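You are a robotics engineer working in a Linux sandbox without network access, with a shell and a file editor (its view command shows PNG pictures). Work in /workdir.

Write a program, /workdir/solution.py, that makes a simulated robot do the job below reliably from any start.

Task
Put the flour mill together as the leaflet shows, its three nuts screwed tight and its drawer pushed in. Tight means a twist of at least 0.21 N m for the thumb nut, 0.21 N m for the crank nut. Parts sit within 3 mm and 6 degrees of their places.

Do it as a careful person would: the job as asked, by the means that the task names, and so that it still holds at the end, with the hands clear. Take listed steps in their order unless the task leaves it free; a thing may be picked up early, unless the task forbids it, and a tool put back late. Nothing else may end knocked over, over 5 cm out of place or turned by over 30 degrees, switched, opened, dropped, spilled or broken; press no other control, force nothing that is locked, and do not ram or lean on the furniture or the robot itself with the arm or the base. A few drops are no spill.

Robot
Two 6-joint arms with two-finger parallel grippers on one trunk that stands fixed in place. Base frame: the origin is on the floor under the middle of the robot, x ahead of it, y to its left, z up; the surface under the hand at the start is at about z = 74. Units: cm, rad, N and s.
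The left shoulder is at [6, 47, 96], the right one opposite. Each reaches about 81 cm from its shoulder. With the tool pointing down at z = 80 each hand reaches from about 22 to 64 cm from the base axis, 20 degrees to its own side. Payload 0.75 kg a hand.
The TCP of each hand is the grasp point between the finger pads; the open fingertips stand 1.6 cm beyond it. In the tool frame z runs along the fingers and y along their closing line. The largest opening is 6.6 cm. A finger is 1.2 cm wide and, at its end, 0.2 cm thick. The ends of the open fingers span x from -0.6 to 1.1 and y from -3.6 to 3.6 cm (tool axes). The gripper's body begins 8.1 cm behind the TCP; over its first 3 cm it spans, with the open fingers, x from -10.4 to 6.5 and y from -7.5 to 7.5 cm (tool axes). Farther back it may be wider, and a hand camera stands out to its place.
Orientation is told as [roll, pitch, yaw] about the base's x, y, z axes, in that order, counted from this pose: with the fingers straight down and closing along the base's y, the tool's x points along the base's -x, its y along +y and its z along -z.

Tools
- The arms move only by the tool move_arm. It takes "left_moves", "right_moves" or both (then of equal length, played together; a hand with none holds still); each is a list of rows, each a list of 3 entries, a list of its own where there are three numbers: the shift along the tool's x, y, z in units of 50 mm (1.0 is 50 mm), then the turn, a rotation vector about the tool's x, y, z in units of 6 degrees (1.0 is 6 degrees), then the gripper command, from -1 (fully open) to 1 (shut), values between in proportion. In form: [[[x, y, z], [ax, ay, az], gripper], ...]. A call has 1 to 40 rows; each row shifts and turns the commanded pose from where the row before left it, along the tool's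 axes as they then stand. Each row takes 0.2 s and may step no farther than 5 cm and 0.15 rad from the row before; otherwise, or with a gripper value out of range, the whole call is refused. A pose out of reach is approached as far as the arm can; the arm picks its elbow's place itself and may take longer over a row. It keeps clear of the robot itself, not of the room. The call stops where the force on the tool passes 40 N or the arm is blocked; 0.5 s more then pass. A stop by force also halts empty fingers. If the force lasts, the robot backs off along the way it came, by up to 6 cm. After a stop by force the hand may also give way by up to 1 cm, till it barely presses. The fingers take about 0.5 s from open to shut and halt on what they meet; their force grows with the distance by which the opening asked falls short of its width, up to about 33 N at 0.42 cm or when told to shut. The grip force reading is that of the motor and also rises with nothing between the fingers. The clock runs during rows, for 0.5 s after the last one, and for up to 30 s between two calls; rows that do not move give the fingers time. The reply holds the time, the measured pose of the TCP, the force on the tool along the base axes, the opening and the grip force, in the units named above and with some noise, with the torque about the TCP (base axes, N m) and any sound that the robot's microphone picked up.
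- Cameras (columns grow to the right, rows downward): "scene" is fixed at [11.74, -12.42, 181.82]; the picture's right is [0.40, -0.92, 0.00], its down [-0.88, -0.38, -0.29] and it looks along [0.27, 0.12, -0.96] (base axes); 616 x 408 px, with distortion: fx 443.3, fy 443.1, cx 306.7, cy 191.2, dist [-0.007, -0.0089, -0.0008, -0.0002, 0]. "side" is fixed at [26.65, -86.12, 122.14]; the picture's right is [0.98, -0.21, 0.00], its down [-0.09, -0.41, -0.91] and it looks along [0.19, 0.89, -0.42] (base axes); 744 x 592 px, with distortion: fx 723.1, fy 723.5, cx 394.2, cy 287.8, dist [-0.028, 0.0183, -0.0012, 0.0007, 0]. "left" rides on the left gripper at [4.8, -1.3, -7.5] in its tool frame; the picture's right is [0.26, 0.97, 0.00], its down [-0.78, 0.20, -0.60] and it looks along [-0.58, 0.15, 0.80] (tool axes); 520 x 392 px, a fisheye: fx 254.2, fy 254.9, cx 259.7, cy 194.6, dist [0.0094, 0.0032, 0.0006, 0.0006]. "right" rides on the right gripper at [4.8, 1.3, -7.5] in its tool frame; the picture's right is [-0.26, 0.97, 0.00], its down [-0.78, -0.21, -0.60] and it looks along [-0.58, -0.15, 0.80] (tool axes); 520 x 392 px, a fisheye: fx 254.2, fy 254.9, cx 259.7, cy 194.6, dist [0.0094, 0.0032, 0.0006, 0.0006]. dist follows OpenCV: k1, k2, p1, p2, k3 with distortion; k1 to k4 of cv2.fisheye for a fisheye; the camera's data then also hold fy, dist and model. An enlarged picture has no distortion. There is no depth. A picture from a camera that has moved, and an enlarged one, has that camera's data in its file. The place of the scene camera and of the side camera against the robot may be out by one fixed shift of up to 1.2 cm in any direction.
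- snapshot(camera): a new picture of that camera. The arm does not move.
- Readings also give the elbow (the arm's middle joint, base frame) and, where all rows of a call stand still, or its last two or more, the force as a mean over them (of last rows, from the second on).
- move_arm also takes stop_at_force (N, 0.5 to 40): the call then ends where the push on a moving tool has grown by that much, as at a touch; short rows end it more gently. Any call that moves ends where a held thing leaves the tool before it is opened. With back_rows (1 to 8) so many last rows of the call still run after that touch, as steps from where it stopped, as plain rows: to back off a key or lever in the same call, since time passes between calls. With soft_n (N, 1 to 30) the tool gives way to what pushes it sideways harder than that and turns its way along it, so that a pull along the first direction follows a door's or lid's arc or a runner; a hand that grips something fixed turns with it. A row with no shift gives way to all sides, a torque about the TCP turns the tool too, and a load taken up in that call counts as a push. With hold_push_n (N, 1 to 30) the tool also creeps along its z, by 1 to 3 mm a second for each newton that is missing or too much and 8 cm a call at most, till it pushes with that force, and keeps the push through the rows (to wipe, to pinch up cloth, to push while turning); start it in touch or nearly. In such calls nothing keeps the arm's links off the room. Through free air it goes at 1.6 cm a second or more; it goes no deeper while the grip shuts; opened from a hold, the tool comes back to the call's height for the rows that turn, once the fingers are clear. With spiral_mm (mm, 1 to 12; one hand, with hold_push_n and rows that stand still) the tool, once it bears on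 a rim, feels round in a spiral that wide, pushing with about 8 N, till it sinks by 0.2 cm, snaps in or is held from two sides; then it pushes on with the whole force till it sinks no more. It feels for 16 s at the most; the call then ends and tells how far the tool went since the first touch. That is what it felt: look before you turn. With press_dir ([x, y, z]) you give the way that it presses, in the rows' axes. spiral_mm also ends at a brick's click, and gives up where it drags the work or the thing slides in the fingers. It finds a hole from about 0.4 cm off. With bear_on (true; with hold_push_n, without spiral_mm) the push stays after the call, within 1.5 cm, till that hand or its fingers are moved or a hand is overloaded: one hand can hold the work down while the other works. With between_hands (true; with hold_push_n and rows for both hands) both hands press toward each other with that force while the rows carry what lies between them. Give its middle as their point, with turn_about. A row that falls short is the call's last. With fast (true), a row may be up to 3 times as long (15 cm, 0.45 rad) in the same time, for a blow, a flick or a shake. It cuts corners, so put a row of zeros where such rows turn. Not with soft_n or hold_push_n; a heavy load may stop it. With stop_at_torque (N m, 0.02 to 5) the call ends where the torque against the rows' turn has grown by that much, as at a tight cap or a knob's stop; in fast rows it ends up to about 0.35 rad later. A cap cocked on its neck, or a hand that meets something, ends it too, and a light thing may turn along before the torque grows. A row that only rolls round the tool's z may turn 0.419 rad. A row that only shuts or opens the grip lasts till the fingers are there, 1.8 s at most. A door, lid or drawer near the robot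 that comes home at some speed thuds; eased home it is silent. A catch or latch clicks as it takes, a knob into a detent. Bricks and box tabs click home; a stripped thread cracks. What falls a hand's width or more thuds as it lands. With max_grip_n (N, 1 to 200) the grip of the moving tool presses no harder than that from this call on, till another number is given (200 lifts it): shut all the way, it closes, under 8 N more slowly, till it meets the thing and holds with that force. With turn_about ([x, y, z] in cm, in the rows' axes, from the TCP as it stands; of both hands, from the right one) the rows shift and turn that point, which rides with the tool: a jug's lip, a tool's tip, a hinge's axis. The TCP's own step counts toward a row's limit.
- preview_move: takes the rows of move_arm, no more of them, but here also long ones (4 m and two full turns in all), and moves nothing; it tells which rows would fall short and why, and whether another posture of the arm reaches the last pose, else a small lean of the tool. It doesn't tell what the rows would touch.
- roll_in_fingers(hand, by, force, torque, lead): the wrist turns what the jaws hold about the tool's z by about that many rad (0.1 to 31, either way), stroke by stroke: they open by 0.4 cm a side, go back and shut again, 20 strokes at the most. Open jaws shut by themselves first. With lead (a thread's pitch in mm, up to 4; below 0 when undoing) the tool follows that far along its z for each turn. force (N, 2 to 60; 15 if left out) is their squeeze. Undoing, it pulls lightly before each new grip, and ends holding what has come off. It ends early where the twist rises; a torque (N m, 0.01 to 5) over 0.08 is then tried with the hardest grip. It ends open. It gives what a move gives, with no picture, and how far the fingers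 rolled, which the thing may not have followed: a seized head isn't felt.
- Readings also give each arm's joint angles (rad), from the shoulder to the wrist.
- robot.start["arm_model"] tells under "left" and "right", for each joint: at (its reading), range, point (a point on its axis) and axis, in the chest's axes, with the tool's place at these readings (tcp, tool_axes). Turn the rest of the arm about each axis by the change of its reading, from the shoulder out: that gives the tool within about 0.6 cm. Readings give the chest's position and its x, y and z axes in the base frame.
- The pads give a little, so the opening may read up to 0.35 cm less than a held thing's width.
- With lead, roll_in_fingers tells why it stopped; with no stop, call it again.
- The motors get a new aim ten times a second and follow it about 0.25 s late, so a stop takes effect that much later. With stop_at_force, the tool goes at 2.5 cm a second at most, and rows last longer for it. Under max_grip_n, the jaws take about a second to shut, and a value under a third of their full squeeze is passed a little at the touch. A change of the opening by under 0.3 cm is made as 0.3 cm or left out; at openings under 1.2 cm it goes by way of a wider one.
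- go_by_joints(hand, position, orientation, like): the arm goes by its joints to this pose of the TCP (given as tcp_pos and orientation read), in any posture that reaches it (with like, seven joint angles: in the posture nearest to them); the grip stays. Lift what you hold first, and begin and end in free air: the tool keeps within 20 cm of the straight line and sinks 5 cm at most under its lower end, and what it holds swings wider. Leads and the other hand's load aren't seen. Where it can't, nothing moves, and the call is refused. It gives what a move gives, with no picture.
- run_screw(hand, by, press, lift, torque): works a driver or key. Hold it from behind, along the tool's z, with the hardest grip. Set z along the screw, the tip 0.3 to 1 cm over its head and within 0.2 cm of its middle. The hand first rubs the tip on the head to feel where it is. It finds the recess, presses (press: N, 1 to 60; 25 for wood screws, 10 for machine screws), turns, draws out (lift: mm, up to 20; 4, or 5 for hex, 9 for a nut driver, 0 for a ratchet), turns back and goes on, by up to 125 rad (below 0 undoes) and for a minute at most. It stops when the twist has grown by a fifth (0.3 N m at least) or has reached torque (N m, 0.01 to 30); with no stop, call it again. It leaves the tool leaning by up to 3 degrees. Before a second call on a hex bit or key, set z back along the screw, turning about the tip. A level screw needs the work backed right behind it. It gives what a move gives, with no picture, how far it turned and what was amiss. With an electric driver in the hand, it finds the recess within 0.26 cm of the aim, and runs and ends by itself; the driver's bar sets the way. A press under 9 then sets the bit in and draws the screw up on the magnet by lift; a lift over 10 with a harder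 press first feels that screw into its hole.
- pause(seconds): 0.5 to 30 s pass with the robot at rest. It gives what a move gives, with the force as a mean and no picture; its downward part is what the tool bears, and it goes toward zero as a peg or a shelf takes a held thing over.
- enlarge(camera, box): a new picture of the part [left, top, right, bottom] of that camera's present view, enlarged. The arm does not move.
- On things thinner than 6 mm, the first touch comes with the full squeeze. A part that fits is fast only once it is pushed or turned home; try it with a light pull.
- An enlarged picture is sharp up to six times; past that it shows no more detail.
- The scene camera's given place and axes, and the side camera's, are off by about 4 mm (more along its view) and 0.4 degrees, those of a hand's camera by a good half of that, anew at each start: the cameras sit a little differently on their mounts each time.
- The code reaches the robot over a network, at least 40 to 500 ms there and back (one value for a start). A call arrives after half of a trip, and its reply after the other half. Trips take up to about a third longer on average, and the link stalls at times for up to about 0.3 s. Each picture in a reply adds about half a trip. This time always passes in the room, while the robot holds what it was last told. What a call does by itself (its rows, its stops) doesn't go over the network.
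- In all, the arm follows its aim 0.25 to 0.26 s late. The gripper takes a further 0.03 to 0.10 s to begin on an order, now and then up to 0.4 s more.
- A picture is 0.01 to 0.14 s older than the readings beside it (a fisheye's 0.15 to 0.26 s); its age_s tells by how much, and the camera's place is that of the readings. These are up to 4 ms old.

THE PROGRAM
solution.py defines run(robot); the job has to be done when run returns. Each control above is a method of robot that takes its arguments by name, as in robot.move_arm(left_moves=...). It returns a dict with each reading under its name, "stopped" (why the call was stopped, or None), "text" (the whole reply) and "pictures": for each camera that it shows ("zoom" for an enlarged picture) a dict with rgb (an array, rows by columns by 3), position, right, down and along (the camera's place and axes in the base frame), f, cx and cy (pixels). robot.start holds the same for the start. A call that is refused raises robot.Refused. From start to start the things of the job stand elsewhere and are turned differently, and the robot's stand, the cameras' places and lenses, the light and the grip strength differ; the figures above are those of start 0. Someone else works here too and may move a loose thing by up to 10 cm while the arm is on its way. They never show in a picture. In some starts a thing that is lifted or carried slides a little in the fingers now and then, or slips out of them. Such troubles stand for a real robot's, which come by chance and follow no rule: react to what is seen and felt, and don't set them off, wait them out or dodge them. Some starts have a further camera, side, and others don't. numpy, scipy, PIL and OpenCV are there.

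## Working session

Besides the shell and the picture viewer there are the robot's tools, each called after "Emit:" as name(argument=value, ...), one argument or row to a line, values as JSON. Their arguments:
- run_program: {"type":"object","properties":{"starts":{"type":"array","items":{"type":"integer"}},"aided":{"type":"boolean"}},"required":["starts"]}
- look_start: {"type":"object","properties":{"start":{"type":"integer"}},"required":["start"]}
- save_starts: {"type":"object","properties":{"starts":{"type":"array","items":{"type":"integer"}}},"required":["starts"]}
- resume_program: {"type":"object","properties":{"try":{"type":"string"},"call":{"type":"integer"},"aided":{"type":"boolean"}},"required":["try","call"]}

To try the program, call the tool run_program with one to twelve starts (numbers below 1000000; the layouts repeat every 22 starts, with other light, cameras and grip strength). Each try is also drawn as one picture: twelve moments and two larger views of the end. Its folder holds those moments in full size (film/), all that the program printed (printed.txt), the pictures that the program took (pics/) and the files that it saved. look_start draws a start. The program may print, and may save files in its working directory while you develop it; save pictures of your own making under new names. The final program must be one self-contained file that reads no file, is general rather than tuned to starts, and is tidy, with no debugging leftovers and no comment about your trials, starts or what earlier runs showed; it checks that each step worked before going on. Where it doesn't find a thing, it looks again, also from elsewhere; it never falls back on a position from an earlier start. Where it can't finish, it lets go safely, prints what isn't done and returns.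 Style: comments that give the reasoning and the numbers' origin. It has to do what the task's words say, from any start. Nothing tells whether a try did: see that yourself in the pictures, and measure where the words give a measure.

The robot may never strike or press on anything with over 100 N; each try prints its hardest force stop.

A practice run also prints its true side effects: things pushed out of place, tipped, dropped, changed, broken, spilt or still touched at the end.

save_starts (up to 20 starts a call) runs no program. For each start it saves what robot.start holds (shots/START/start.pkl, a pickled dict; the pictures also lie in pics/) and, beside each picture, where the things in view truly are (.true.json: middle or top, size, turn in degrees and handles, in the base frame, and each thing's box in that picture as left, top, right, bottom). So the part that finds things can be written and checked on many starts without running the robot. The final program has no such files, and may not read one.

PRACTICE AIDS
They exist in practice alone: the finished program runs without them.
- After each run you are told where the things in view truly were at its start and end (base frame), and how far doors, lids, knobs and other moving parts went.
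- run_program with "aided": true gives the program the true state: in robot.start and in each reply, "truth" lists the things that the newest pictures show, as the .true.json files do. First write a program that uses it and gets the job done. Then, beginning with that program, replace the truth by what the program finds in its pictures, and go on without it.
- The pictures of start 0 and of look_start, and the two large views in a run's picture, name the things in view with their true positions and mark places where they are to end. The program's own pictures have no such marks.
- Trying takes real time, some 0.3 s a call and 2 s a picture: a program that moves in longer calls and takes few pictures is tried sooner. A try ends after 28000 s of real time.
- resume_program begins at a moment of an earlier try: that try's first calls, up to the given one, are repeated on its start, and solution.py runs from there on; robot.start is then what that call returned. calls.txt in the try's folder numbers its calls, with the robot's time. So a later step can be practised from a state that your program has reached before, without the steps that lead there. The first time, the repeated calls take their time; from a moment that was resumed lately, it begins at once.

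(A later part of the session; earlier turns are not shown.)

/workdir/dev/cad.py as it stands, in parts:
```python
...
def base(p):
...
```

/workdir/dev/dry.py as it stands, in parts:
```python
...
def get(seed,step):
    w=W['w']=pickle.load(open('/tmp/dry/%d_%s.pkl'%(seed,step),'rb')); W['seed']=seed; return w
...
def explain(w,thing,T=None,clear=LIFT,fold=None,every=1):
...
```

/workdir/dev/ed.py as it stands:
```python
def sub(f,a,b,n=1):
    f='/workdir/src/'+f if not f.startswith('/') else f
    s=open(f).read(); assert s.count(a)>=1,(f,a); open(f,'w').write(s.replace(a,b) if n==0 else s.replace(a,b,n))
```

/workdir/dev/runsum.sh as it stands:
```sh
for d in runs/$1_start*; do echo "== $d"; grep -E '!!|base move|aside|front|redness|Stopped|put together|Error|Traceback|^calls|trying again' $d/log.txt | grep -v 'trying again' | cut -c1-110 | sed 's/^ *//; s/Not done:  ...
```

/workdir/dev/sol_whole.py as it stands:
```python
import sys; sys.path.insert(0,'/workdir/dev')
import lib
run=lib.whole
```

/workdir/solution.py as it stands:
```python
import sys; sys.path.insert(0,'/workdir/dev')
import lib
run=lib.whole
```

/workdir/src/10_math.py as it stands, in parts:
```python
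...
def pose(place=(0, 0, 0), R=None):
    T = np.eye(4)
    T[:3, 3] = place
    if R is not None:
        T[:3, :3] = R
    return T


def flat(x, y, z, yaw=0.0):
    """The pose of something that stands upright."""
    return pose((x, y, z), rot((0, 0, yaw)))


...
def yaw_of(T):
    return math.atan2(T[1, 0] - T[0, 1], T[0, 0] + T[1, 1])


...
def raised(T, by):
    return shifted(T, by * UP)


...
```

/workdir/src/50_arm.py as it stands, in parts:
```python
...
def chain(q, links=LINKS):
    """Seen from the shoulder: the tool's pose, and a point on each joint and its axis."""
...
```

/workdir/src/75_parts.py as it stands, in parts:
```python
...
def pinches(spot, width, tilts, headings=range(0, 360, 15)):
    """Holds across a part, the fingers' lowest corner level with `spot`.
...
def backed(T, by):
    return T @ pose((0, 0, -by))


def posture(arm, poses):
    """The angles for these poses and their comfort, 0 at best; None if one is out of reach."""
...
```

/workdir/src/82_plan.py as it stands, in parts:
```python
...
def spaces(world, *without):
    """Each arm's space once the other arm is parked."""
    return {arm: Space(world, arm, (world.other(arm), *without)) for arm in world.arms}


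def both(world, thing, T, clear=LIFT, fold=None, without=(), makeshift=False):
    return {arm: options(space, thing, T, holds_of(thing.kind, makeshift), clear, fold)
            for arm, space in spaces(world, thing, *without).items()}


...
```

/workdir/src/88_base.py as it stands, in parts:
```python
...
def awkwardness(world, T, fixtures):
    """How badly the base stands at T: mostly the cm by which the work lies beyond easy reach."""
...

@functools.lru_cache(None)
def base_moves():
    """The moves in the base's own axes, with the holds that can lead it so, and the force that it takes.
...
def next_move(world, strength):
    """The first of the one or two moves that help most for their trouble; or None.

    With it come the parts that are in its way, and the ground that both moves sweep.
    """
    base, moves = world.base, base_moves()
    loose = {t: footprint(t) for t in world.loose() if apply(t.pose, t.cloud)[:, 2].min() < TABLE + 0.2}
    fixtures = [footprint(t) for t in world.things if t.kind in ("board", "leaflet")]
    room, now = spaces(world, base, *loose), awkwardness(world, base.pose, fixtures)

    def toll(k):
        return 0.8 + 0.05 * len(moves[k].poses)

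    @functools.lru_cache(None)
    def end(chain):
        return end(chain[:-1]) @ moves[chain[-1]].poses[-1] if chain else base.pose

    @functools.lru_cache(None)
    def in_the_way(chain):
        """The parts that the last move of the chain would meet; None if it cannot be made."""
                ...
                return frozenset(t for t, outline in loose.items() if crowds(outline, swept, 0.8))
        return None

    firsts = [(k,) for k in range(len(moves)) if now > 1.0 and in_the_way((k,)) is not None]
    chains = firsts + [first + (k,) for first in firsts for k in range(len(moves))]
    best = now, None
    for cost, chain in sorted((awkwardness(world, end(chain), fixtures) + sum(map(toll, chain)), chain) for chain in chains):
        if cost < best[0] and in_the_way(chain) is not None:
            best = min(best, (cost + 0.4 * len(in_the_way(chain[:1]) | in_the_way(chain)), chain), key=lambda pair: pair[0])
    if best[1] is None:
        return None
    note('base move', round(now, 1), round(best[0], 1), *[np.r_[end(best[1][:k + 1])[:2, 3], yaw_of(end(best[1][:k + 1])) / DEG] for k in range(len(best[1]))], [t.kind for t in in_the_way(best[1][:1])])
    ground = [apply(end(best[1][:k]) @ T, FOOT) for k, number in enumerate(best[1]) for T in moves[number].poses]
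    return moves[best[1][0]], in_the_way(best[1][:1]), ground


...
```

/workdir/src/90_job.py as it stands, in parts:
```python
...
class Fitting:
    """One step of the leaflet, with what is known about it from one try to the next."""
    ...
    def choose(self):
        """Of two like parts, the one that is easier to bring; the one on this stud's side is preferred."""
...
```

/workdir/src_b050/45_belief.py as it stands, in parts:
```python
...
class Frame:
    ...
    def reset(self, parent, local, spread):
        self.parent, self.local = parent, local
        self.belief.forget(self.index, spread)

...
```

```bash
cd /workdir; export OMP_NUM_THREADS=1; cat > /tmp/t5.py <<'EOF'
import sys; sys.path.insert(0,'/workdir/dev')
from dry import *
import lib
w=get(11,'burr_housing')
f=Fitting(w,STEPS[3]); th=f.choose()
print(w.base.pose[:3,3],yaw_of(w.base.pose)/DEG)
for t in w.things: print(t.kind,t.pose[:3,3])
T,clear=f.course
explain(w,th,T,clear,f.fold)
EOF
python3 /tmp/t5.py | cut -c1-3000; grep -n "layout 11" -A25 logs/* 2>/dev/null | tail -40 | cut -c1-160
```

```text
[47.08 -8.96 74.  ] -56.77258889199021
base [47.08 -8.96 74.  ]
drawer [ 50.7 -49.5  74. ]
bushing [46.9 21.5 76. ]
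spindle [47.08 -8.96 79.85]
housing [ 37.  -38.7  74. ]
hopper [ 52.8 -32.8  74. ]
spacer [53.7 28.3 76. ]
spacer [54.4 22.4 76. ]
bridge [39.5 20.6 76.7]
crank [ 40.98 -22.83  74.  ]
thumb nut [ 37. -27.  74.]
thumb nut [36.  -7.4 74. ]
crank nut [41.4  8.8 76. ]
board [47.3 18.5 74. ]
leaflet [ 68.1 -31.   74. ]
left housing [47.08 -8.96 80.8 ] -57 (0,42 toll 0.0)/0:room0(43,-4,91) (0,35 toll 0.1)/0:far0.6 (0,48 toll 0.3)/0:room0(43,-4,91) (0,25 toll 0.4)/0:far0.8 (15,42 toll 0.0)/0:room0(43,-4,91) (15,35 toll 0.1)/0:far0.9 (15,48 toll 0.3)/0:room0(43,-4,91) (15,25 toll 0.4)/0:far1.0 (30,42 toll 0.0)/0:j2 (30,35 toll 0.1)/0:far0.1 (30,48 toll 0.3)/0:room0(44,-4,92) (30,25 toll 0.4)/0:far1.8 (45,42 toll 0.0)/0:far0.4 (45,35 toll 0.1)/0:far0.9 (45,48 toll 0.3)/0:far0.8 (60,48 toll 0.3)/0:far1.9 (135,42 toll 0.0)/180:far0.7 (135,35 toll 0.1)/180:far1.9 (135,48 toll 0.3)/180:j12 (150,42 toll 0.0)/180:far0.8 (150,35 toll 0.1)/180:j2 (150,48 toll 0.3)/180:room0(44,-4,92) (165,42 toll 0.0)/180:room0(43,-4,91) (165,35 toll 0.1)/180:far1.3 (165,48 toll 0.3)/180:room0(43,-4,91) (165,25 toll 0.4)/180:far1.3 (180,42 toll 0.0)/180:room0(43,-4,91) (180,35 toll 0.1)/180:far0.6 (180,48 toll 0.3)/180:room0(43,-4,91) (180,25 toll 0.4)/180:far0.8 (-165,42 toll 0.0)/180:room0(43,-4,91) (-165,35 toll 0.1)/180:far0.9 (-165,48 toll 0.3)/180:room0(43,-4,91) (-165,25 toll 0.4)/180:far1.0 (-150,42 toll 0.0)/180:j2 (-150,35 toll 0.1)/180:far0.1 (-150,48 toll 0.3)/180:room0(44,-4,92) (-150,25 toll 0.4)/180:far1.8 (-135,42 toll 0.0)/180:far0.4 (-135,35 toll 0.1)/180:far0.9 (-135,48 toll 0.3)/180:far0.8 (-120,48 toll 0.3)/180:far1.9 (-45,42 toll 0.0)/0:far0.7 (-45,35 toll 0.1)/0:far1.9 (-45,48 toll 0.3)/0:j12 (-30,42 toll 0.0)/0:far0.8 (-30,35 toll 0.1)/0:j2 (-30,48 toll 0.3)/0:room0(44,-4,92) (-15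,42 toll 0.0)/0:room0(43,-4,91) (-15,35 toll 0.1)/0:far1.3 (-15,48 toll 0.3)/0:room0(43,-4,91) (-15,25 toll 0.4)/0:far1.3
right housing [47.08 -8.96 80.8 ] -57 (0,42 toll 0.0)/0:far0.3 (0,42 toll 0.0)/180:room0(50,-13,91) (0,35 toll 0.1)/0:j2 (0,35 toll 0.1)/180:room0(50,-13,91) (0,48 toll 0.3)/0:j12 (0,48 toll 0.3)/180:room0(50,-13,91) (0,25 toll 0.4)/0:j2 (0,25 toll 0.4)/180:room0(50,-13,91) (0,12 toll 0.6)/0:far0.8 (0,12 toll 0.6)/180:j2 (15,42 toll 0.0)/0:room0(43,-4,91) (15,42 toll 0.0)/180:far0.3 (15,35 toll 0.1)/0:room0(43,-4,91) (15,35 toll 0.1)/180:j2 (15,48 toll 0.3)/0:room0(43,-4,91) (15,48 toll 0.3)/180:j12 (15,25 toll 0.4)/0:room0(43,-4,91) (15,25 toll 0.4)/180:far0.9 (15,12 toll 0.6)/0:j2 (15,12 toll 0.6)/180:far0.5 (30,42 toll 0.0)/0:room0(43,-4,91) (30,42 toll 0.0)/180:far1.6 (30,35 toll 0.1)/0:room0(44,-4,91) (30,35 toll 0.1)/180:far0.7 (30,48 toll 0.3)/0:room0(44,-4,92) (30,25 toll 0.4)/0:room0(44,-4,91) (30,25 toll 0.4)/180:far0.3 (30,12 toll 0.6)/0:room0(47,-9,93) (30,12 toll 0.6)/180:far1.5 (45,42 toll 0.0)/0:room0(44,-4,90) (45,35 toll 0.1)/0:room0(44,-4,89) (45,48 toll 0.3)/0:room0(44,-4,90) (45,25 toll 0.4)/0:room0(44,-4,91) (45,25 toll 0.4)/180:far1.1 (45,12 toll 0.6)/0:room0(44,-4,92) (45,12 toll 0.6)/180:far0.3 (60,42 toll 0.0)/0:room0(44,-3,86) (60,35 toll 0.1)/0:room0(43,-4,92) (60,48 toll 0.3)/0:room0(44,-4,90) (60,25 toll 0.4)/0:room0(44,-4,86) (60,12 toll 0.6)/0:room0(43,-4,91) (60,12 toll 0.6)/180:far0.1 (75,42 toll 0.0)/0:room0(44,-3,89) (75,35 toll 0.1)/0:room0(44,-4,91) (75,48 toll 0.3)/0:room0(43,-4,87) (75,25 toll 0.4)/0:room0(44,-3,88) (75,12 toll 0.6)/0:room0(50,-13,91) (75,12 toll 0.6)/180:j2 (90,42 toll 0.0)/0:j4 (90,35 toll 0.1)/0:room0(49,-13,88) (90,48 toll 0.3)/0:j4 (90,25 toll 0.4)/0:room0(43,-4,91) (90,12 toll 0.6)/0:room0(44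,-4,87) (90,12 toll 0.6)/180:j125 (105,42 toll 0.0)/0:j4 (105,35 toll 0.1)/0:room0(50,-13,88) (105,48 toll 0.3)/0:j4 (105,25 toll 0.4)/0:room0(50,-13,87) (105,12 toll 0.6)/0:room0(50,-13,88) (105,12 toll 0.6)/180:j125 (120,42 toll 0.0)/0:room0(50,-13,86) (120,35 toll 0.1)/0:room0(50,-13,86) (120,48 toll 0.3)/0:room0(50,-13,90) (120,25 toll 0.4)/0:room0(49,-13,92) (120,12 toll 0.6)/0:room0(50,-13,88) (120,12 toll 0.6)/180:j2 (135,42 toll 0.0)/0:room0(49,-13,86) (135,35 toll 0.1)/0:room0(50,-13,88) (135,48 toll 0.3)/0:room0(49,-13,86) (135,25 toll 0.4)/0:room0(50,-13,89) (135,12 toll 0.6)/0:room0(50,-13,92) (135,12 toll 0.6)/180:far0.3 (150,42 toll 0.0)/0:room0(49,-13,91) (150,35 toll 0.1)/0:room0(49,-13,91) (150,48 toll 0.3)/0:room0(49,-13,92) (150,25 toll 0.4)/0:room0(49,-13,91) (150,25 toll 0.4)/180:far1.6 (150,12 toll 0.6)/0:room0(47,-8,93) (150,12 toll 0.6)/180:j2 (165,42 toll 0.0)/0:room0(50,-13,91) (165,35 toll 0.1)/0:room0(49,-13,91) (165,35 toll 0.1)/180:far1.4 (165,48 toll 0.3)/0:room0(50,-13,91) (165,25 toll 0.4)/0:room0(49,-13,91) (165,25 toll 0.4)/180:j12 (165,12 toll 0.6)/0:room0(47,-8,93) (165,12 toll 0.6)/180:j2 (180,42 toll 0.0)/0:room0(50,-13,91) (180,42 toll 0.0)/180:far0.3 (180,35 toll 0.1)/0:room0(50,-13,91) (180,35 toll 0.1)/180:j2 (180,48 toll 0.3)/0:room0(50,-13,91) (180,48 to
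logs/dryB.txt:1:=== layout 11
logs/dryB.txt-2-   base move 4.8 1.5 [ 47.  -9. -57.] ['thumb nut'] (8s)
logs/dryB.txt-3-     aside thumb nut [ 37. -27.] 0 0 (1s)
logs/dryB.txt-4-     take thumb nut right (0,35 toll 0.0) -1.27 240 255 (0s)
logs/dryB.txt-5-   lower bushing (2s)
logs/dryB.txt-6-     aside bushing [34.  9.] 0 0 (5s)
logs/dryB.txt-7-     take bushing left (0,35 toll 0.0) -0.65 150 45 (0s)
logs/dryB.txt-8-     take bushing right (0,35 toll 0.0) -1.85 330 90 (1s)
logs/dryB.txt-9-   spindle (1s)
logs/dryB.txt-10-     take spindle left (180,42 toll 0.0) -1.44 270 180 (3s)
logs/dryB.txt-11-Stopped: the spindle has slid in the fingers. Not done: spindle, cone burr, burr housing, first spacer, second spacer, hopper, bridge, upper bu
logs/dryB.txt-12-clock 157
logs/dryB.txt-13-=== layout 12
logs/dryB.txt-14-   base move 4.1 1.0 [ 54.   3. -67.] [] (5s)
logs/dryB.txt-15-   lower bushing (0s)
logs/dryB.txt-16-     take bushing left (0,42 toll 0.1) -2.05 0 75 (1s)
logs/dryB.txt-17-   spindle (1s)
logs/dryB.txt-18-     take spindle left (135,42 toll 0.0) -0.86 0 270 (2s)
logs/dryB.txt-19-   cone burr (1s)
logs/dryB.txt-20-     take burr left (-135,48 toll 0.3) -2.99 270 270 (13s)
logs/dryB.txt-21-   burr housing (1s)
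logs/dryB.txt-22-     aside housing [ 46. -12.] 0 0 (18s)
logs/dryB.txt-23-     take housing right (-15,42 toll 0.0) -0.76 0 0 (0s)
logs/dryB.txt-24-     take housing right (-90,48 toll 0.3) -2.88 180 180 (17s)
logs/dryB.txt-25-   first spacer (1s)
logs/dryB.txt-26-     aside spacer [43. -9.] 0 0 (2s)
```

```bash
cd /workdir; sh dev/runsum.sh 050 | cut -c1-420; grep -h "take housing" logs/dry[AB].txt | cut -c1-80; grep -H "take housing" runs/050*/log.txt | cut -c1-100
```

```text
== runs/050_start68
front 26.5 fence -58.9 None;redness -1.0 nan nan;redness 1.0 0.023 0.308;redness 1.0 -0.00 0.346;aside burr [37. 3.] 45;aside spacer [37. 3.] 0;!! the left arm was stopped: stopped in row 5 (left hand): the held thing left the tool; the commanded pose is;!! the left arm was stopped: stopped in row 6 (left hand): the held thing left the tool; the commanded pose is;aside thumb nut [37. 6.] 0;!! the crank is not home ca
== runs/050_start70
front 31.5 fence -44.9 -54.92236015003719;redness -1.0 nan nan;redness 1.0 0.052 0.429;redness 1.0 -0.02 0.318;base move 3.6 1.0 [ 50.99 5.59 -104.63] [];!! the left arm was stopped: stopped in row 3 (left hand): the arm was blocked; the commanded pose is now the ;redness 1.0 nan nan;redness -1.0 0.053 0.418;redness -1.0 -0.02 0.288;base move 2.8 1.0 [ 50.43 6.36 -74.84] [];!! the base does not slide call 114 clock 1
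== runs/050_start71
front 45 fence -64.0 None;redness -1.0 nan nan;redness 1.0 -0.00 0.331;redness 1.0 -0.03 0.331;base move 1.9 1.0 [ 45.7 -9.94 -76.54] [];aside bushing [28. -3.] 0;aside housing [ 43. -42.] 45;aside spacer [34. -9.] 0;aside bridge [31. -9.] 112;aside thumb nut [34. -3.] 0;The mill is put together.;calls 849 clock 1189.0 cpu 156;
== runs/050_start76
front 31.0 fence -65.6 None;redness -1.0 -0.02 0.079;redness 1.0 0.322 0.280;redness 1.0 0.366 0.344;base move 37.9 2.6 [43.62 -4.36 54.5 ] [43.42 -8.18 27.92] ['thumb nut'];aside thumb nut [ 34. -18.] 0;base move 25.9 1.1 [45.51 -7.2 21.42] [];base move 20.0 1.0 [47.94 -6.72 8.15] [];aside bridge [34. 9.] 90;!! the thumb nut does not go on call 785 clock 980.5;!! the drawer does not go home call 948 clock 1175.1;!! 
== runs/050_start77
front 30.5 fence -56.3 -68.8256209865817;redness 1.0 -0.01 0.370;redness 1.0 -0.00 0.361;redness 1.0 0.035 0.411;base move 4.4 1.5 [ 50.97 -5.52 -89.21] ['thumb nut'];aside thumb nut [ 40. -12.] 0;aside burr [37. 0.] 23;aside housing [ 37. -30.] 135;aside spacer [40. -6.] 0;!! the left arm was stopped: stopped in row 3 (left hand): the held thing left the tool; the commanded pose is;!! no hand can get at the bridge c
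== runs/050_start78
front 34.0 fence -46.0 -52.983910063793225;redness 1.0 0.061 0.441;redness 1.0 0.040 0.408;redness 1.0 0.023 0.402;base move 7.6 1.4 [ 55.07 -0.51 -110.57] ['crank'];aside crank [ 53.51 -13.87] 158;!! the left arm was stopped: stopped in row 3 (left hand): the arm was blocked; the commanded pose is now the ;redness -1.0 0.064 0.420;redness -1.0 0.043 0.429;redness -1.0 0.019 0.328;base move 2.2 1.0 [ 54.21 1.21 -115.
== runs/050_start80
front 25.5 fence -57.8 None;redness -1.0 0.074 0.051;redness 1.0 0.016 0.264;redness 1.0 -0.03 0.268;aside housing [ 31. -21.] 90;aside spacer [28. 0.] 0;!! the left arm was stopped: stopped in row 5 (left hand): the held thing left the tool; the commanded pose is;!! the right arm was stopped: stopped in row 5 (right hand): the held thing left the tool; the commanded pose ;The mill is put together.;calls 785 clock 10
== runs/050_start81
front 34.0 fence -50.9 -57.86176296288453;redness 1.0 0.008 0.402;redness 1.0 -0.00 0.357;redness 1.0 0.036 0.428;aside housing [ 43. -15.] 45;aside housing [40. 15.] 112;aside spacer [ 37. -12.] 0;aside crank [40. 7.89] -90;The mill is put together.;calls 730 clock 943.4 cpu 104;
== runs/050_start82
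front 31.0 fence -57.5 -72.53249118824259;redness -1.0 nan nan;redness 1.0 0.024 0.319;redness 1.0 -0.01 0.384;base move 7.3 2.9 [ 48.9 -13.14 -66.54] [ 45.12 -10.25 -99.77] ['thumb nut'];aside thumb nut [34. 18.] 0;base move 4.3 1.5 [ 44.86 -10.3 -102.23] ['thumb nut'];aside thumb nut [ 34. -12.] 0;!! the thumb nut is not where it was call 127 clock 224.7;redness 1.0 0.333 0.314;redness -1.0 0.026 0.061;redness -1.0
== runs/050_start85
front 36.0 fence -43.2 -52.189967625550366;redness -1.0 nan nan;redness 1.0 -0.00 0.379;redness 1.0 -0.01 0.348;base move 10.1 2.0 [ 52.97 1.09 -122.93] ['thumb nut', 'hopper'];aside hopper [ 52. -24.] 0;!! the hopper is not where it was call 53 clock 90.2;redness 1.0 nan nan;redness -1.0 -0.01 0.372;redness -1.0 -0.02 0.347;base move 9.8 1.6 [ 52.89 1.04 -122.55] ['thumb nut'];aside thumb nut [46. -9.] 0;!! the left
== runs/050_start86
front 35.5 fence -55.1 -59.64661892210583;redness -1.0 nan nan;redness 1.0 0.014 0.369;redness 1.0 -0.00 0.318;aside housing [ 55. -15.] 68;aside thumb nut [ 43. -18.] 0;aside housing [43. 0.] 90;aside spacer [43. 0.] 0;aside crank [36.54 5.54] 45;The mill is put together.;calls 782 clock 1033.5 cpu 113;
== runs/050_start87
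front 25.5 fence -51.8 None;redness -1.0 nan nan;redness 1.0 0.008 0.313;redness 1.0 -0.00 0.337;aside bushing [43. 6.] 0;aside burr [34. 0.] 23;aside spacer [43. 3.] 0;!! the hopper is not where it was call 381 clock 631.0;aside bridge [31. -3.] 112;The mill is put together.;calls 770 clock 1234.9 cpu 106;
     take housing left (-90,42 toll 0.0) -2.11 0 180 (2s)
     take housing right (135,25 toll 0.4) -1.28 180 180 (0s)
     take housing left (-90,42 toll 0.0) -1.78 180 180 (3s)
     take housing right (-90,42 toll 0.0) -2.23 0 180 (1s)
     take housing right (45,42 toll 0.0) -0.74 0 180 (0s)
     take housing left (-90,42 toll 0.0) -1.85 180 180 (2s)
     take housing left (90,42 toll 0.0) -2.56 0 0 (2s)
     take housing right (0,42 toll 0.0) -0.78 180 180 (0s)
     take housing right (-90,42 toll 0.0) -2.41 0 180 (2s)
     take housing right (90,42 toll 0.0) -2.13 0 0 (2s)
     take housing right (-90,42 toll 0.0) -1.02 0 0 (0s)
     take housing left (-90,42 toll 0.0) -2.51 0 180 (2s)
     take housing right (90,42 toll 0.0) -2.15 180 0 (2s)
     take housing left (-75,35 toll 0.1) -0.86 180 0 (0s)
     take housing right (90,42 toll 0.0) -1.72 180 0 (3s)
     take housing right (-90,42 toll 0.0) -1.81 180 180 (1s)
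     take housing right (-15,42 toll 0.0) -0.76 0 0 (0s)
     take housing right (-90,48 toll 0.3) -2.88 180 180 (17s)
     take housing left (-30,35 toll 0.1) -0.9 180 0 (0s)
     take housing right (90,42 toll 0.0) -1.97 180 0 (3s)
     take housing right (15,42 toll 0.0) -0.82 180 180 (0s)
     take housing right (90,42 toll 0.0) -1.84 180 0 (1s)
     take housing right (-150,42 toll 0.0) -0.71 0 0 (0s)
     take housing right (-90,48 toll 0.3) -2.34 180 180 (1s)
     take housing right (-90,42 toll 0.0) -1.95 180 180 (1s)
     take housing right (90,42 toll 0.0) -1.72 180 0 (2s)
     take housing right (135,35 toll 0.1) -1.44 0 180 (0s)
     take housing right (-90,42 toll 0.0) -1.67 180 180 (2s)
     take housing right (-120,35 toll 0.1) -0.99 0 180 (0s)
     take housing left (90,42 toll 0.0) -2.46 0 0 (2s)
     take housing right (-90,42 toll 0.0) -0.71 0 0 (0s)
     take housing right (-90,42 toll 0.0) -0.65 0 0 (0s)
     take housing left (-90,48 toll 0.3) -2.36 0 180 (2s)
     take housing right (90,42 toll 0.0) -1.84 180 0 (1s)
runs/050_start68/log.txt:  take housing right (270, 42) -2.32 180 180
runs/050_start70/log.txt:  take housing left (90, 42) -2.06 180 0
runs/050_start71/log.txt:  take housing right (180, 42) -0.8 0 0
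runs/050_start71/log.txt:  take housing right (270, 42) -2.35 180 180
runs/050_start76/log.txt:  take housing right (270, 42) -1.79 0 180
runs/050_start77/log.txt:  take housing right (135, 42) -0.78 0 0
runs/050_start77/log.txt:  take housing right (90, 42) -1.75 0 0
runs/050_start78/log.txt:  take housing right (45, 42) -0.82 180 180
runs/050_start78/log.txt:  take housing left (270, 42) -1.79 180 180
runs/050_start80/log.txt:  take housing right (15, 42) -0.84 180 180
runs/050_start80/log.txt:  take housing right (90, 42) -2.11 180 0
runs/050_start81/log.txt:  take housing right (60, 42) -0.84 180 0
runs/050_start81/log.txt:  take housing right (285, 42) -1.29 0 0
runs/050_start81/log.txt:  take housing left (270, 48) -2.74 0 180
runs/050_start82/log.txt:  take housing right (270, 42) -1.97 180 180
runs/050_start82/log.txt:  take housing right (120, 42) -1.32 180 0
runs/050_start82/log.txt:  take housing right (300, 35) -1.47 0 0
runs/050_start82/log.txt:  take housing right (300, 35) -1.45 0 0
runs/050_start82/log.txt:  take housing right (120, 35) -1.45 180 180
runs/050_start82/log.txt:  take housing right (120, 35) -1.36 180 180
runs/050_start86/log.txt:  take housing right (270, 42) -0.71 180 0
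runs/050_start86/log.txt:  take housing right (75, 42) -0.67 180 180
runs/050_start86/log.txt:  take housing left (270, 48) -2.44 180 180
runs/050_start87/log.txt:  take housing right (270, 42) -1.86 0 180
```

```bash
cd /workdir; export OMP_NUM_THREADS=1; cat > /tmp/t6.py <<'EOF'
import sys; sys.path.insert(0,'/workdir/dev')
from dry import *
import lib
def table(seed,step,k,yaws):
    w=get(seed,step)
    f=Fitting(w,STEPS[k]); th=f.choose()
    w.things=[t for t in w.things if t is w.base or t.parent is w.base or t is th]; w.fence=np.zeros((0,3))
    for yaw in yaws:
        print(step,'yaw',yaw, 'y:',*['%5d'%y for y in range(-16,13,4)])
        for x in (43,47,51,55):
            row=[]
            for y in range(-16,13,4):
                w.base.reset(None,flat(x,y,74,yaw*DEG),ON_TABLE)
                T,clear=f.course
                o=both(w,th,T,clear,f.fold)
                best=max([(v[0],a.side[0]) for a in o for v in o[a].values()],default=None)
                row.append('%4.1f%s'%best if best else '  -  ')
            print('   x',x,' '*(len(step)+3),*row, ' awk',*['%.0f'%awkwardness(w,flat(x,y,74,yaw*DEG),[]) for y in range(-16,13,4)])
table(0,sys.argv[1],int(sys.argv[2]),eval(sys.argv[3]))
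EOF
(python3 /tmp/t6.py burr_housing 3 "(-120,-105,-90,-75,-60,-45)" > /tmp/a.txt & python3 /tmp/t6.py bridge 7 "(-120,-105,-90,-75,-60,-45)" > /tmp/b.txt; wait); cat /tmp/a.txt /tmp/b.txt
```

```text
burr_housing yaw -120 y:   -16   -12    -8    -4     0     4     8    12
   x 43                 -1.4r -1.4r -1.4r -1.8l -2.1l -2.4l -2.7l -3.4l  awk 4 0 0 0 0 0 0 0
   x 47                 -1.4r -1.4r -1.4r -1.7l -2.0l -2.3l -2.6l   -    awk 6 2 0 0 0 0 0 2
   x 51                 -1.4r -1.4r -2.1r -2.0l -1.9l -2.2l -2.4l   -    awk 8 5 2 0 0 0 2 6
   x 55                 -1.4r -1.8r   -   -2.5l -2.0l -2.0l -2.3l   -    awk 10 7 7 2 0 2 8 12
burr_housing yaw -105 y:   -16   -12    -8    -4     0     4     8    12
   x 43                 -1.5r -1.4r -1.4r -1.3l -1.4l -1.7l -2.0l -2.2l  awk 4 0 0 0 0 0 0 0
   x 47                 -1.4r -1.4r -1.4r -1.3l -1.4l -1.7l -2.0l -2.2l  awk 6 2 0 0 0 0 0 2
   x 51                 -1.4r -1.4r -1.3r -1.8l -1.3l -1.6l -1.9l -2.2l  awk 8 5 2 0 0 0 2 5
   x 55                 -1.4r -1.3r -1.5r   -   -1.7l -1.5l -1.8l -2.1l  awk 10 7 4 4 0 4 7 8
burr_housing yaw -90 y:   -16   -12    -8    -4     0     4     8    12
   x 43                 -1.7r -1.5r -1.4r -1.4r -1.3r -1.4l -1.4l -1.5l  awk 5 1 1 1 1 1 1 1
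   x 47                 -1.8r -1.5r -1.4r -1.3r -1.4r -1.3l -1.4l -1.5l  awk 6 2 0 0 0 0 0 2
   x 51                 -1.8r -1.5r -1.3r -1.3r -1.7l -1.3l -1.3l -1.5l  awk 8 5 2 0 0 0 2 5
   x 55                 -1.7r -1.4r -1.3r -1.4r   -   -1.4l -1.3l -1.4l  awk 10 7 4 2 5 2 4 7
burr_housing yaw -75 y:   -16   -12    -8    -4     0     4     8    12
   x 43                 -2.5r -2.2r -2.0r -1.7r -1.4r -1.3r -1.4l -1.4l  awk 4 0 0 0 0 0 0 0
   x 47                 -2.5r -2.2r -2.0r -1.7r -1.4r -1.3r -1.4l -1.4l  awk 6 2 0 0 0 0 0 2
   x 51                 -2.5r -2.2r -1.9r -1.6r -1.3r -1.8r -1.3l -1.4l  awk 8 5 2 0 0 0 2 5
   x 55                 -2.4r -2.1r -1.8r -1.5r -1.7r   -   -1.5l -1.3l  awk 10 8 7 4 0 4 4 7
burr_housing yaw -60 y:   -16   -12    -8    -4     0     4     8    12
   x 43                   -   -3.4r -2.7r -2.4r -2.1r -1.8r -1.4l -1.4l  awk 4 0 0 0 0 0 0 0
   x 47                   -     -   -2.6r -2.3r -2.0r -1.7r -1.4l -1.4l  awk 6 2 0 0 0 0 0 2
   x 51                   -     -   -2.4r -2.2r -1.9r -2.0r -2.1l -1.4l  awk 8 6 2 0 0 0 2 5
   x 55                   -     -   -2.3r -2.0r -2.0r -2.5r   -   -1.8l  awk 14 12 8 2 0 2 7 7
burr_housing yaw -45 y:   -16   -12    -8    -4     0     4     8    12
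   x 43                   -     -     -     -     -   -2.2r -1.8l -1.4l  awk 4 0 0 0 0 0 0 0
   x 47                   -     -     -     -   -2.3r -2.1r -2.2r -1.5l  awk 6 2 0 0 0 0 0 2
   x 51                   -     -     -   -2.4r -2.1r -2.1r -2.7r -2.9l  awk 8 6 2 0 0 0 2 6
   x 55                 -2.5r -2.4r -2.3r -2.1r -2.0r -2.6r   -     -    awk 11 11 7 2 0 2 7 11
bridge yaw -120 y:   -16   -12    -8    -4     0     4     8    12
   x 43           -0.2r -0.2r -0.2r -0.2r -0.2r -0.0r -0.2l -0.3l  awk 4 0 0 0 0 0 0 0
   x 47           -0.2r -0.2r -0.2r -0.2r -0.0r -0.2r -0.8l -0.2l  awk 6 2 0 0 0 0 0 2
   x 51           -0.2r -0.2r -0.1r -0.1r -0.2r -0.7r -1.7r -2.0l  awk 8 5 2 0 0 0 2 6
   x 55           -0.1r -0.1r -0.1r -0.4r -0.7r -1.6r   -     -    awk 10 7 7 2 0 2 8 12
bridge yaw -105 y:   -16   -12    -8    -4     0     4     8    12
   x 43           -0.2r -0.2r -0.2r -0.1r -0.1r -0.1r -0.2l -0.2l  awk 4 0 0 0 0 0 0 0
   x 47           -0.2r -0.2r -0.1r -0.1r -0.1r -0.4r -0.2l -0.2l  awk 6 2 0 0 0 0 0 2
   x 51           -0.2r -0.1r -0.1r -0.1r -0.4r -1.0r -0.9l -0.3l  awk 8 5 2 0 0 0 2 5
   x 55           -0.2r -0.1r -0.2r -0.6r -1.2r   -     -   -1.7l  awk 10 7 4 4 0 4 7 8
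bridge yaw -90 y:   -16   -12    -8    -4     0     4     8    12
   x 43           -0.2r -0.2r -0.2r -0.2r -0.1r -0.2l -0.2l -0.2l  awk 5 1 1 1 1 1 1 1
   x 47           -0.2r -0.2r -0.2r -0.2r -0.4r -0.2l -0.2l -0.2l  awk 6 2 0 0 0 0 0 2
   x 51           -0.2r -0.2r -0.2r -0.5r -1.1r -0.5l -0.2l -0.2l  awk 8 5 2 0 0 0 2 5
   x 55           -0.2r -0.5r -0.9r -1.6r   -   -1.6l -0.9l -0.5l  awk 10 7 4 2 5 2 4 7
bridge yaw -75 y:   -16   -12    -8    -4     0     4     8    12
   x 43           -0.3r -0.2r -0.2r -0.1l -0.1l -0.1l -0.2l -0.2l  awk 4 0 0 0 0 0 0 0
   x 47           -0.2r -0.2r -0.2r -0.4l -0.1l -0.1l -0.1l -0.2l  awk 6 2 0 0 0 0 0 2
   x 51           -0.2r -0.3r -0.9r -1.0l -0.4l -0.1l -0.1l -0.1l  awk 8 5 2 0 0 0 2 5
   x 55           -1.0r -1.7r   -     -   -1.2l -0.6l -0.2l -0.1l  awk 10 8 7 4 0 4 4 7
bridge yaw -60 y:   -16   -12    -8    -4     0     4     8    12
   x 43           -0.3r -0.3r -0.2r -0.0l -0.2l -0.2l -0.2l -0.2l  awk 4 0 0 0 0 0 0 0
   x 47           -0.3r -0.2r -0.8r -0.2l -0.0l -0.2l -0.2l -0.2l  awk 6 2 0 0 0 0 0 2
   x 51           -0.8r -2.0r -1.7l -0.7l -0.2l -0.1l -0.1l -0.2l  awk 8 6 2 0 0 0 2 5
   x 55             -     -     -   -1.6l -0.7l -0.4l -0.1l -0.1l  awk 14 12 8 2 0 2 7 7
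bridge yaw -45 y:   -16   -12    -8    -4     0     4     8    12
   x 43           -0.3r -0.3r -0.5l -0.0l -0.2l -0.2l -0.2l -0.2l  awk 4 0 0 0 0 0 0 0
   x 47           -0.3r -0.5r -0.9l -0.2l -0.1l -0.2l -0.2l -0.2l  awk 6 2 0 0 0 0 0 2
   x 51           -0.4r -2.5r -1.7l -0.7l -0.1l -0.1l -0.2l -0.2l  awk 8 6 2 0 0 0 2 6
   x 55           -1.7r   -     -   -1.7l -0.7l -0.1l -0.1l -0.2l  awk 11 11 7 2 0 2 7 11
```

```bash
cd /workdir; export OMP_NUM_THREADS=1; cat > /tmp/e2.py <<'EOF'
import sys; sys.path.insert(0,'/workdir/dev')
from ed import sub
sub('88_base.py','''@functools.lru_cache(None)
def base_moves():''','''def cramp(world, T):
    """More of the same, but slower to work out: the housing passes between the studs in few holds only,
    and with the base at T all of them may call for a wrist that is stretched straight."""
    hands = [raised(T, PLATE_TOP) @ hold.hand for hold in pinches((0, 0, 2.6), 5.8, (42, 48), (90, 270))]
    found = [posture(arm, [hand, backed(hand, HOVER), raised(hand, 7.5), raised(hand, 15)])
             for arm in world.arms for hand in hands]
    return 3 * max(0.0, -1.1 - max((option[0] for option in found if option), default=-5))


@functools.lru_cache(None)
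def base_moves():''')
sub('88_base.py','''    room, now = spaces(world, base, *loose), awkwardness(world, base.pose, fixtures)
''','''    room, now = spaces(world, base, *loose), awkwardness(world, base.pose, fixtures) + cramp(world, base.pose)
''')
sub('88_base.py','''            best = min(best, (cost + 0.4 * len(in_the_way(chain[:1]) | in_the_way(chain)), chain), key=lambda pair: pair[0])
''','''            cost += cramp(world, end(chain)) + 0.4 * len(in_the_way(chain[:1]) | in_the_way(chain))
            best = min(best, (cost, chain), key=lambda pair: pair[0])
''')
EOF
python3 /tmp/e2.py; (BASE=1 timeout 280 python3 dev/dry.py 4 5 10 12 15 16 19 > /tmp/d0.txt 2>&1 & (timeout 280 python3 dev/dry.py 11; BASE=1 timeout 200 python3 dev/dry.py 0 1 2 3 6 7 8 9 13 14 17 18 20 21) > /tmp/d11.txt 2>&1 ; wait); cat /tmp/d0.txt | grep -v take| cut -c1-120;  cat /tmp/d11.txt | grep -v 'swing\|clock\|put tog' | cut -c1-120
```

```text
=== layout 4
   base move 2.9 1.0 [  50.    6. -105.] [] (6s)
The mill is put together.
clock 34
=== layout 5
   base move 1.9 1.0 [ 46. -10. -77.] [] (13s)
The mill is put together.
clock 31
=== layout 10
   base move 37.7 2.6 [43. -4. 47.] [42. -7. 27.] ['thumb nut'] (10s)
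     aside thumb nut [ 34. -18.] 0 0 (2s)
   base move 22.2 1.0 [42. -7. 27.] [] (5s)
The mill is put together.
clock 90
=== layout 12
   base move 4.1 1.0 [ 54.   3. -67.] [] (5s)
The mill is put together.
clock 32
=== layout 15
   base move 2.0 1.0 [ 53.   2. -75.] [] (6s)
The mill is put together.
clock 30
=== layout 16
   base move 6.6 2.9 [ 49. -13. -74.] [  46.  -10. -107.] ['thumb nut'] (14s)
     aside thumb nut [40. 12.] 0 0 (1s)
   base move 5.1 1.5 [  46.  -10. -107.] ['thumb nut'] (8s)
     aside thumb nut [ 34. -12.] 0 0 (2s)
The mill is put together.
clock 120
=== layout 19
   base move 8.0 2.5 [  56.   11. -107.] [  53.    2. -107.] [] (13s)
   base move 9.4 1.6 [  53.    2. -107.] ['hopper'] (4s)
     aside hopper [ 52. -21.] 0 0 (1s)
The mill is put together.
clock 84
=== layout 11
   base move 4.8 2.0 [ 49. -12. -67.] [ 46. -10. -94.] [] (12s)
   base move 4.7 1.0 [ 46. -10. -94.] [] (9s)
   lower bushing (1s)
     take bushing left (0,42 toll 0.1) -2.63 150 75 (1s)
   spindle (1s)
     take spindle left (-75,42 toll 0.0) -1.38 180 90 (4s)
   cone burr (1s)
     aside burr [34.  3.] 45 0 (15s)
     take burr left (-120,35 toll 0.0) -0.57 90 90 (0s)
     take burr right (45,35 toll 0.0) -0.85 180 270 (2s)
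   burr housing (0s)
     aside housing [ 40. -30.] 23 0 (10s)
     take housing right (120,42 toll 0.0) -0.89 180 0 (0s)
     take housing right (90,42 toll 0.0) -1.82 180 0 (2s)
   first spacer (2s)
     aside spacer [ 34. -12.] 0 0 (3s)
     take spacer left (0,42 toll 0.0) -0.51 135 330 (0s)
     take spacer right (0,42 toll 0.0) -0.93 330 210 (1s)
   second spacer (1s)
     take spacer left (0,42 toll 0.0) -0.99 330 15 (0s)
   hopper (0s)
     take hopper right (0,36 toll 0.0) -0.51 60 75 (1s)
   bridge (2s)
     aside bridge [34.  3.] 90 0 (10s)
     take bridge left (0,15 toll 0.4) -1.71 180 180 (0s)
     take bridge right (0,15 toll 0.4) -1.04 180 180 (1s)
   upper bushing (1s)
     take bushing left (0,42 toll 0.1) -1.77 150 30 (1s)
   first thumb nut (1s)
     take thumb nut left (0,35 toll 0.0) -0.2 165 45 (1s)
A thumb nut is tight: it stood a twist of 0.50 N m.
   second thumb nut (0s)
     aside thumb nut [34. -3.] 0 0 (10s)
     take thumb nut left (0,35 toll 0.0) -1.57 150 15 (0s)
     take thumb nut right (0,35 toll 0.0) -0.43 315 165 (2s)
A thumb nut is tight: it stood a twist of 0.50 N m.
   crank (0s)
     take crank right (0,30 toll 0.0) -0.76 0 0 (0s)
   crank nut (1s)
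     take crank nut right (22,35 toll 0.0) -0.15 270 135 (0s)
      crank right 132 180 (10s)
A crank nut is tight: it stood a twist of 0.50 N m.
   drawer (0s)
     take drawer right (90,35 toll 0.0) -1.77 0 0 (0s)
      crank right 180 0 (4s)
=== layout 0
=== layout 1
=== layout 2
=== layout 3
=== layout 6
=== layout 7
=== layout 8
=== layout 9
=== layout 13
=== layout 14
=== layout 17
=== layout 18
=== layout 20
=== layout 21
```

```bash
cd /workdir; cp dev/sol_whole.py solution.py; rm -rf src_b053; cp -r src src_b053; df -h /workdir | tail -1
```

```text
/dev/vda        252G   11G   71G  14% /
```

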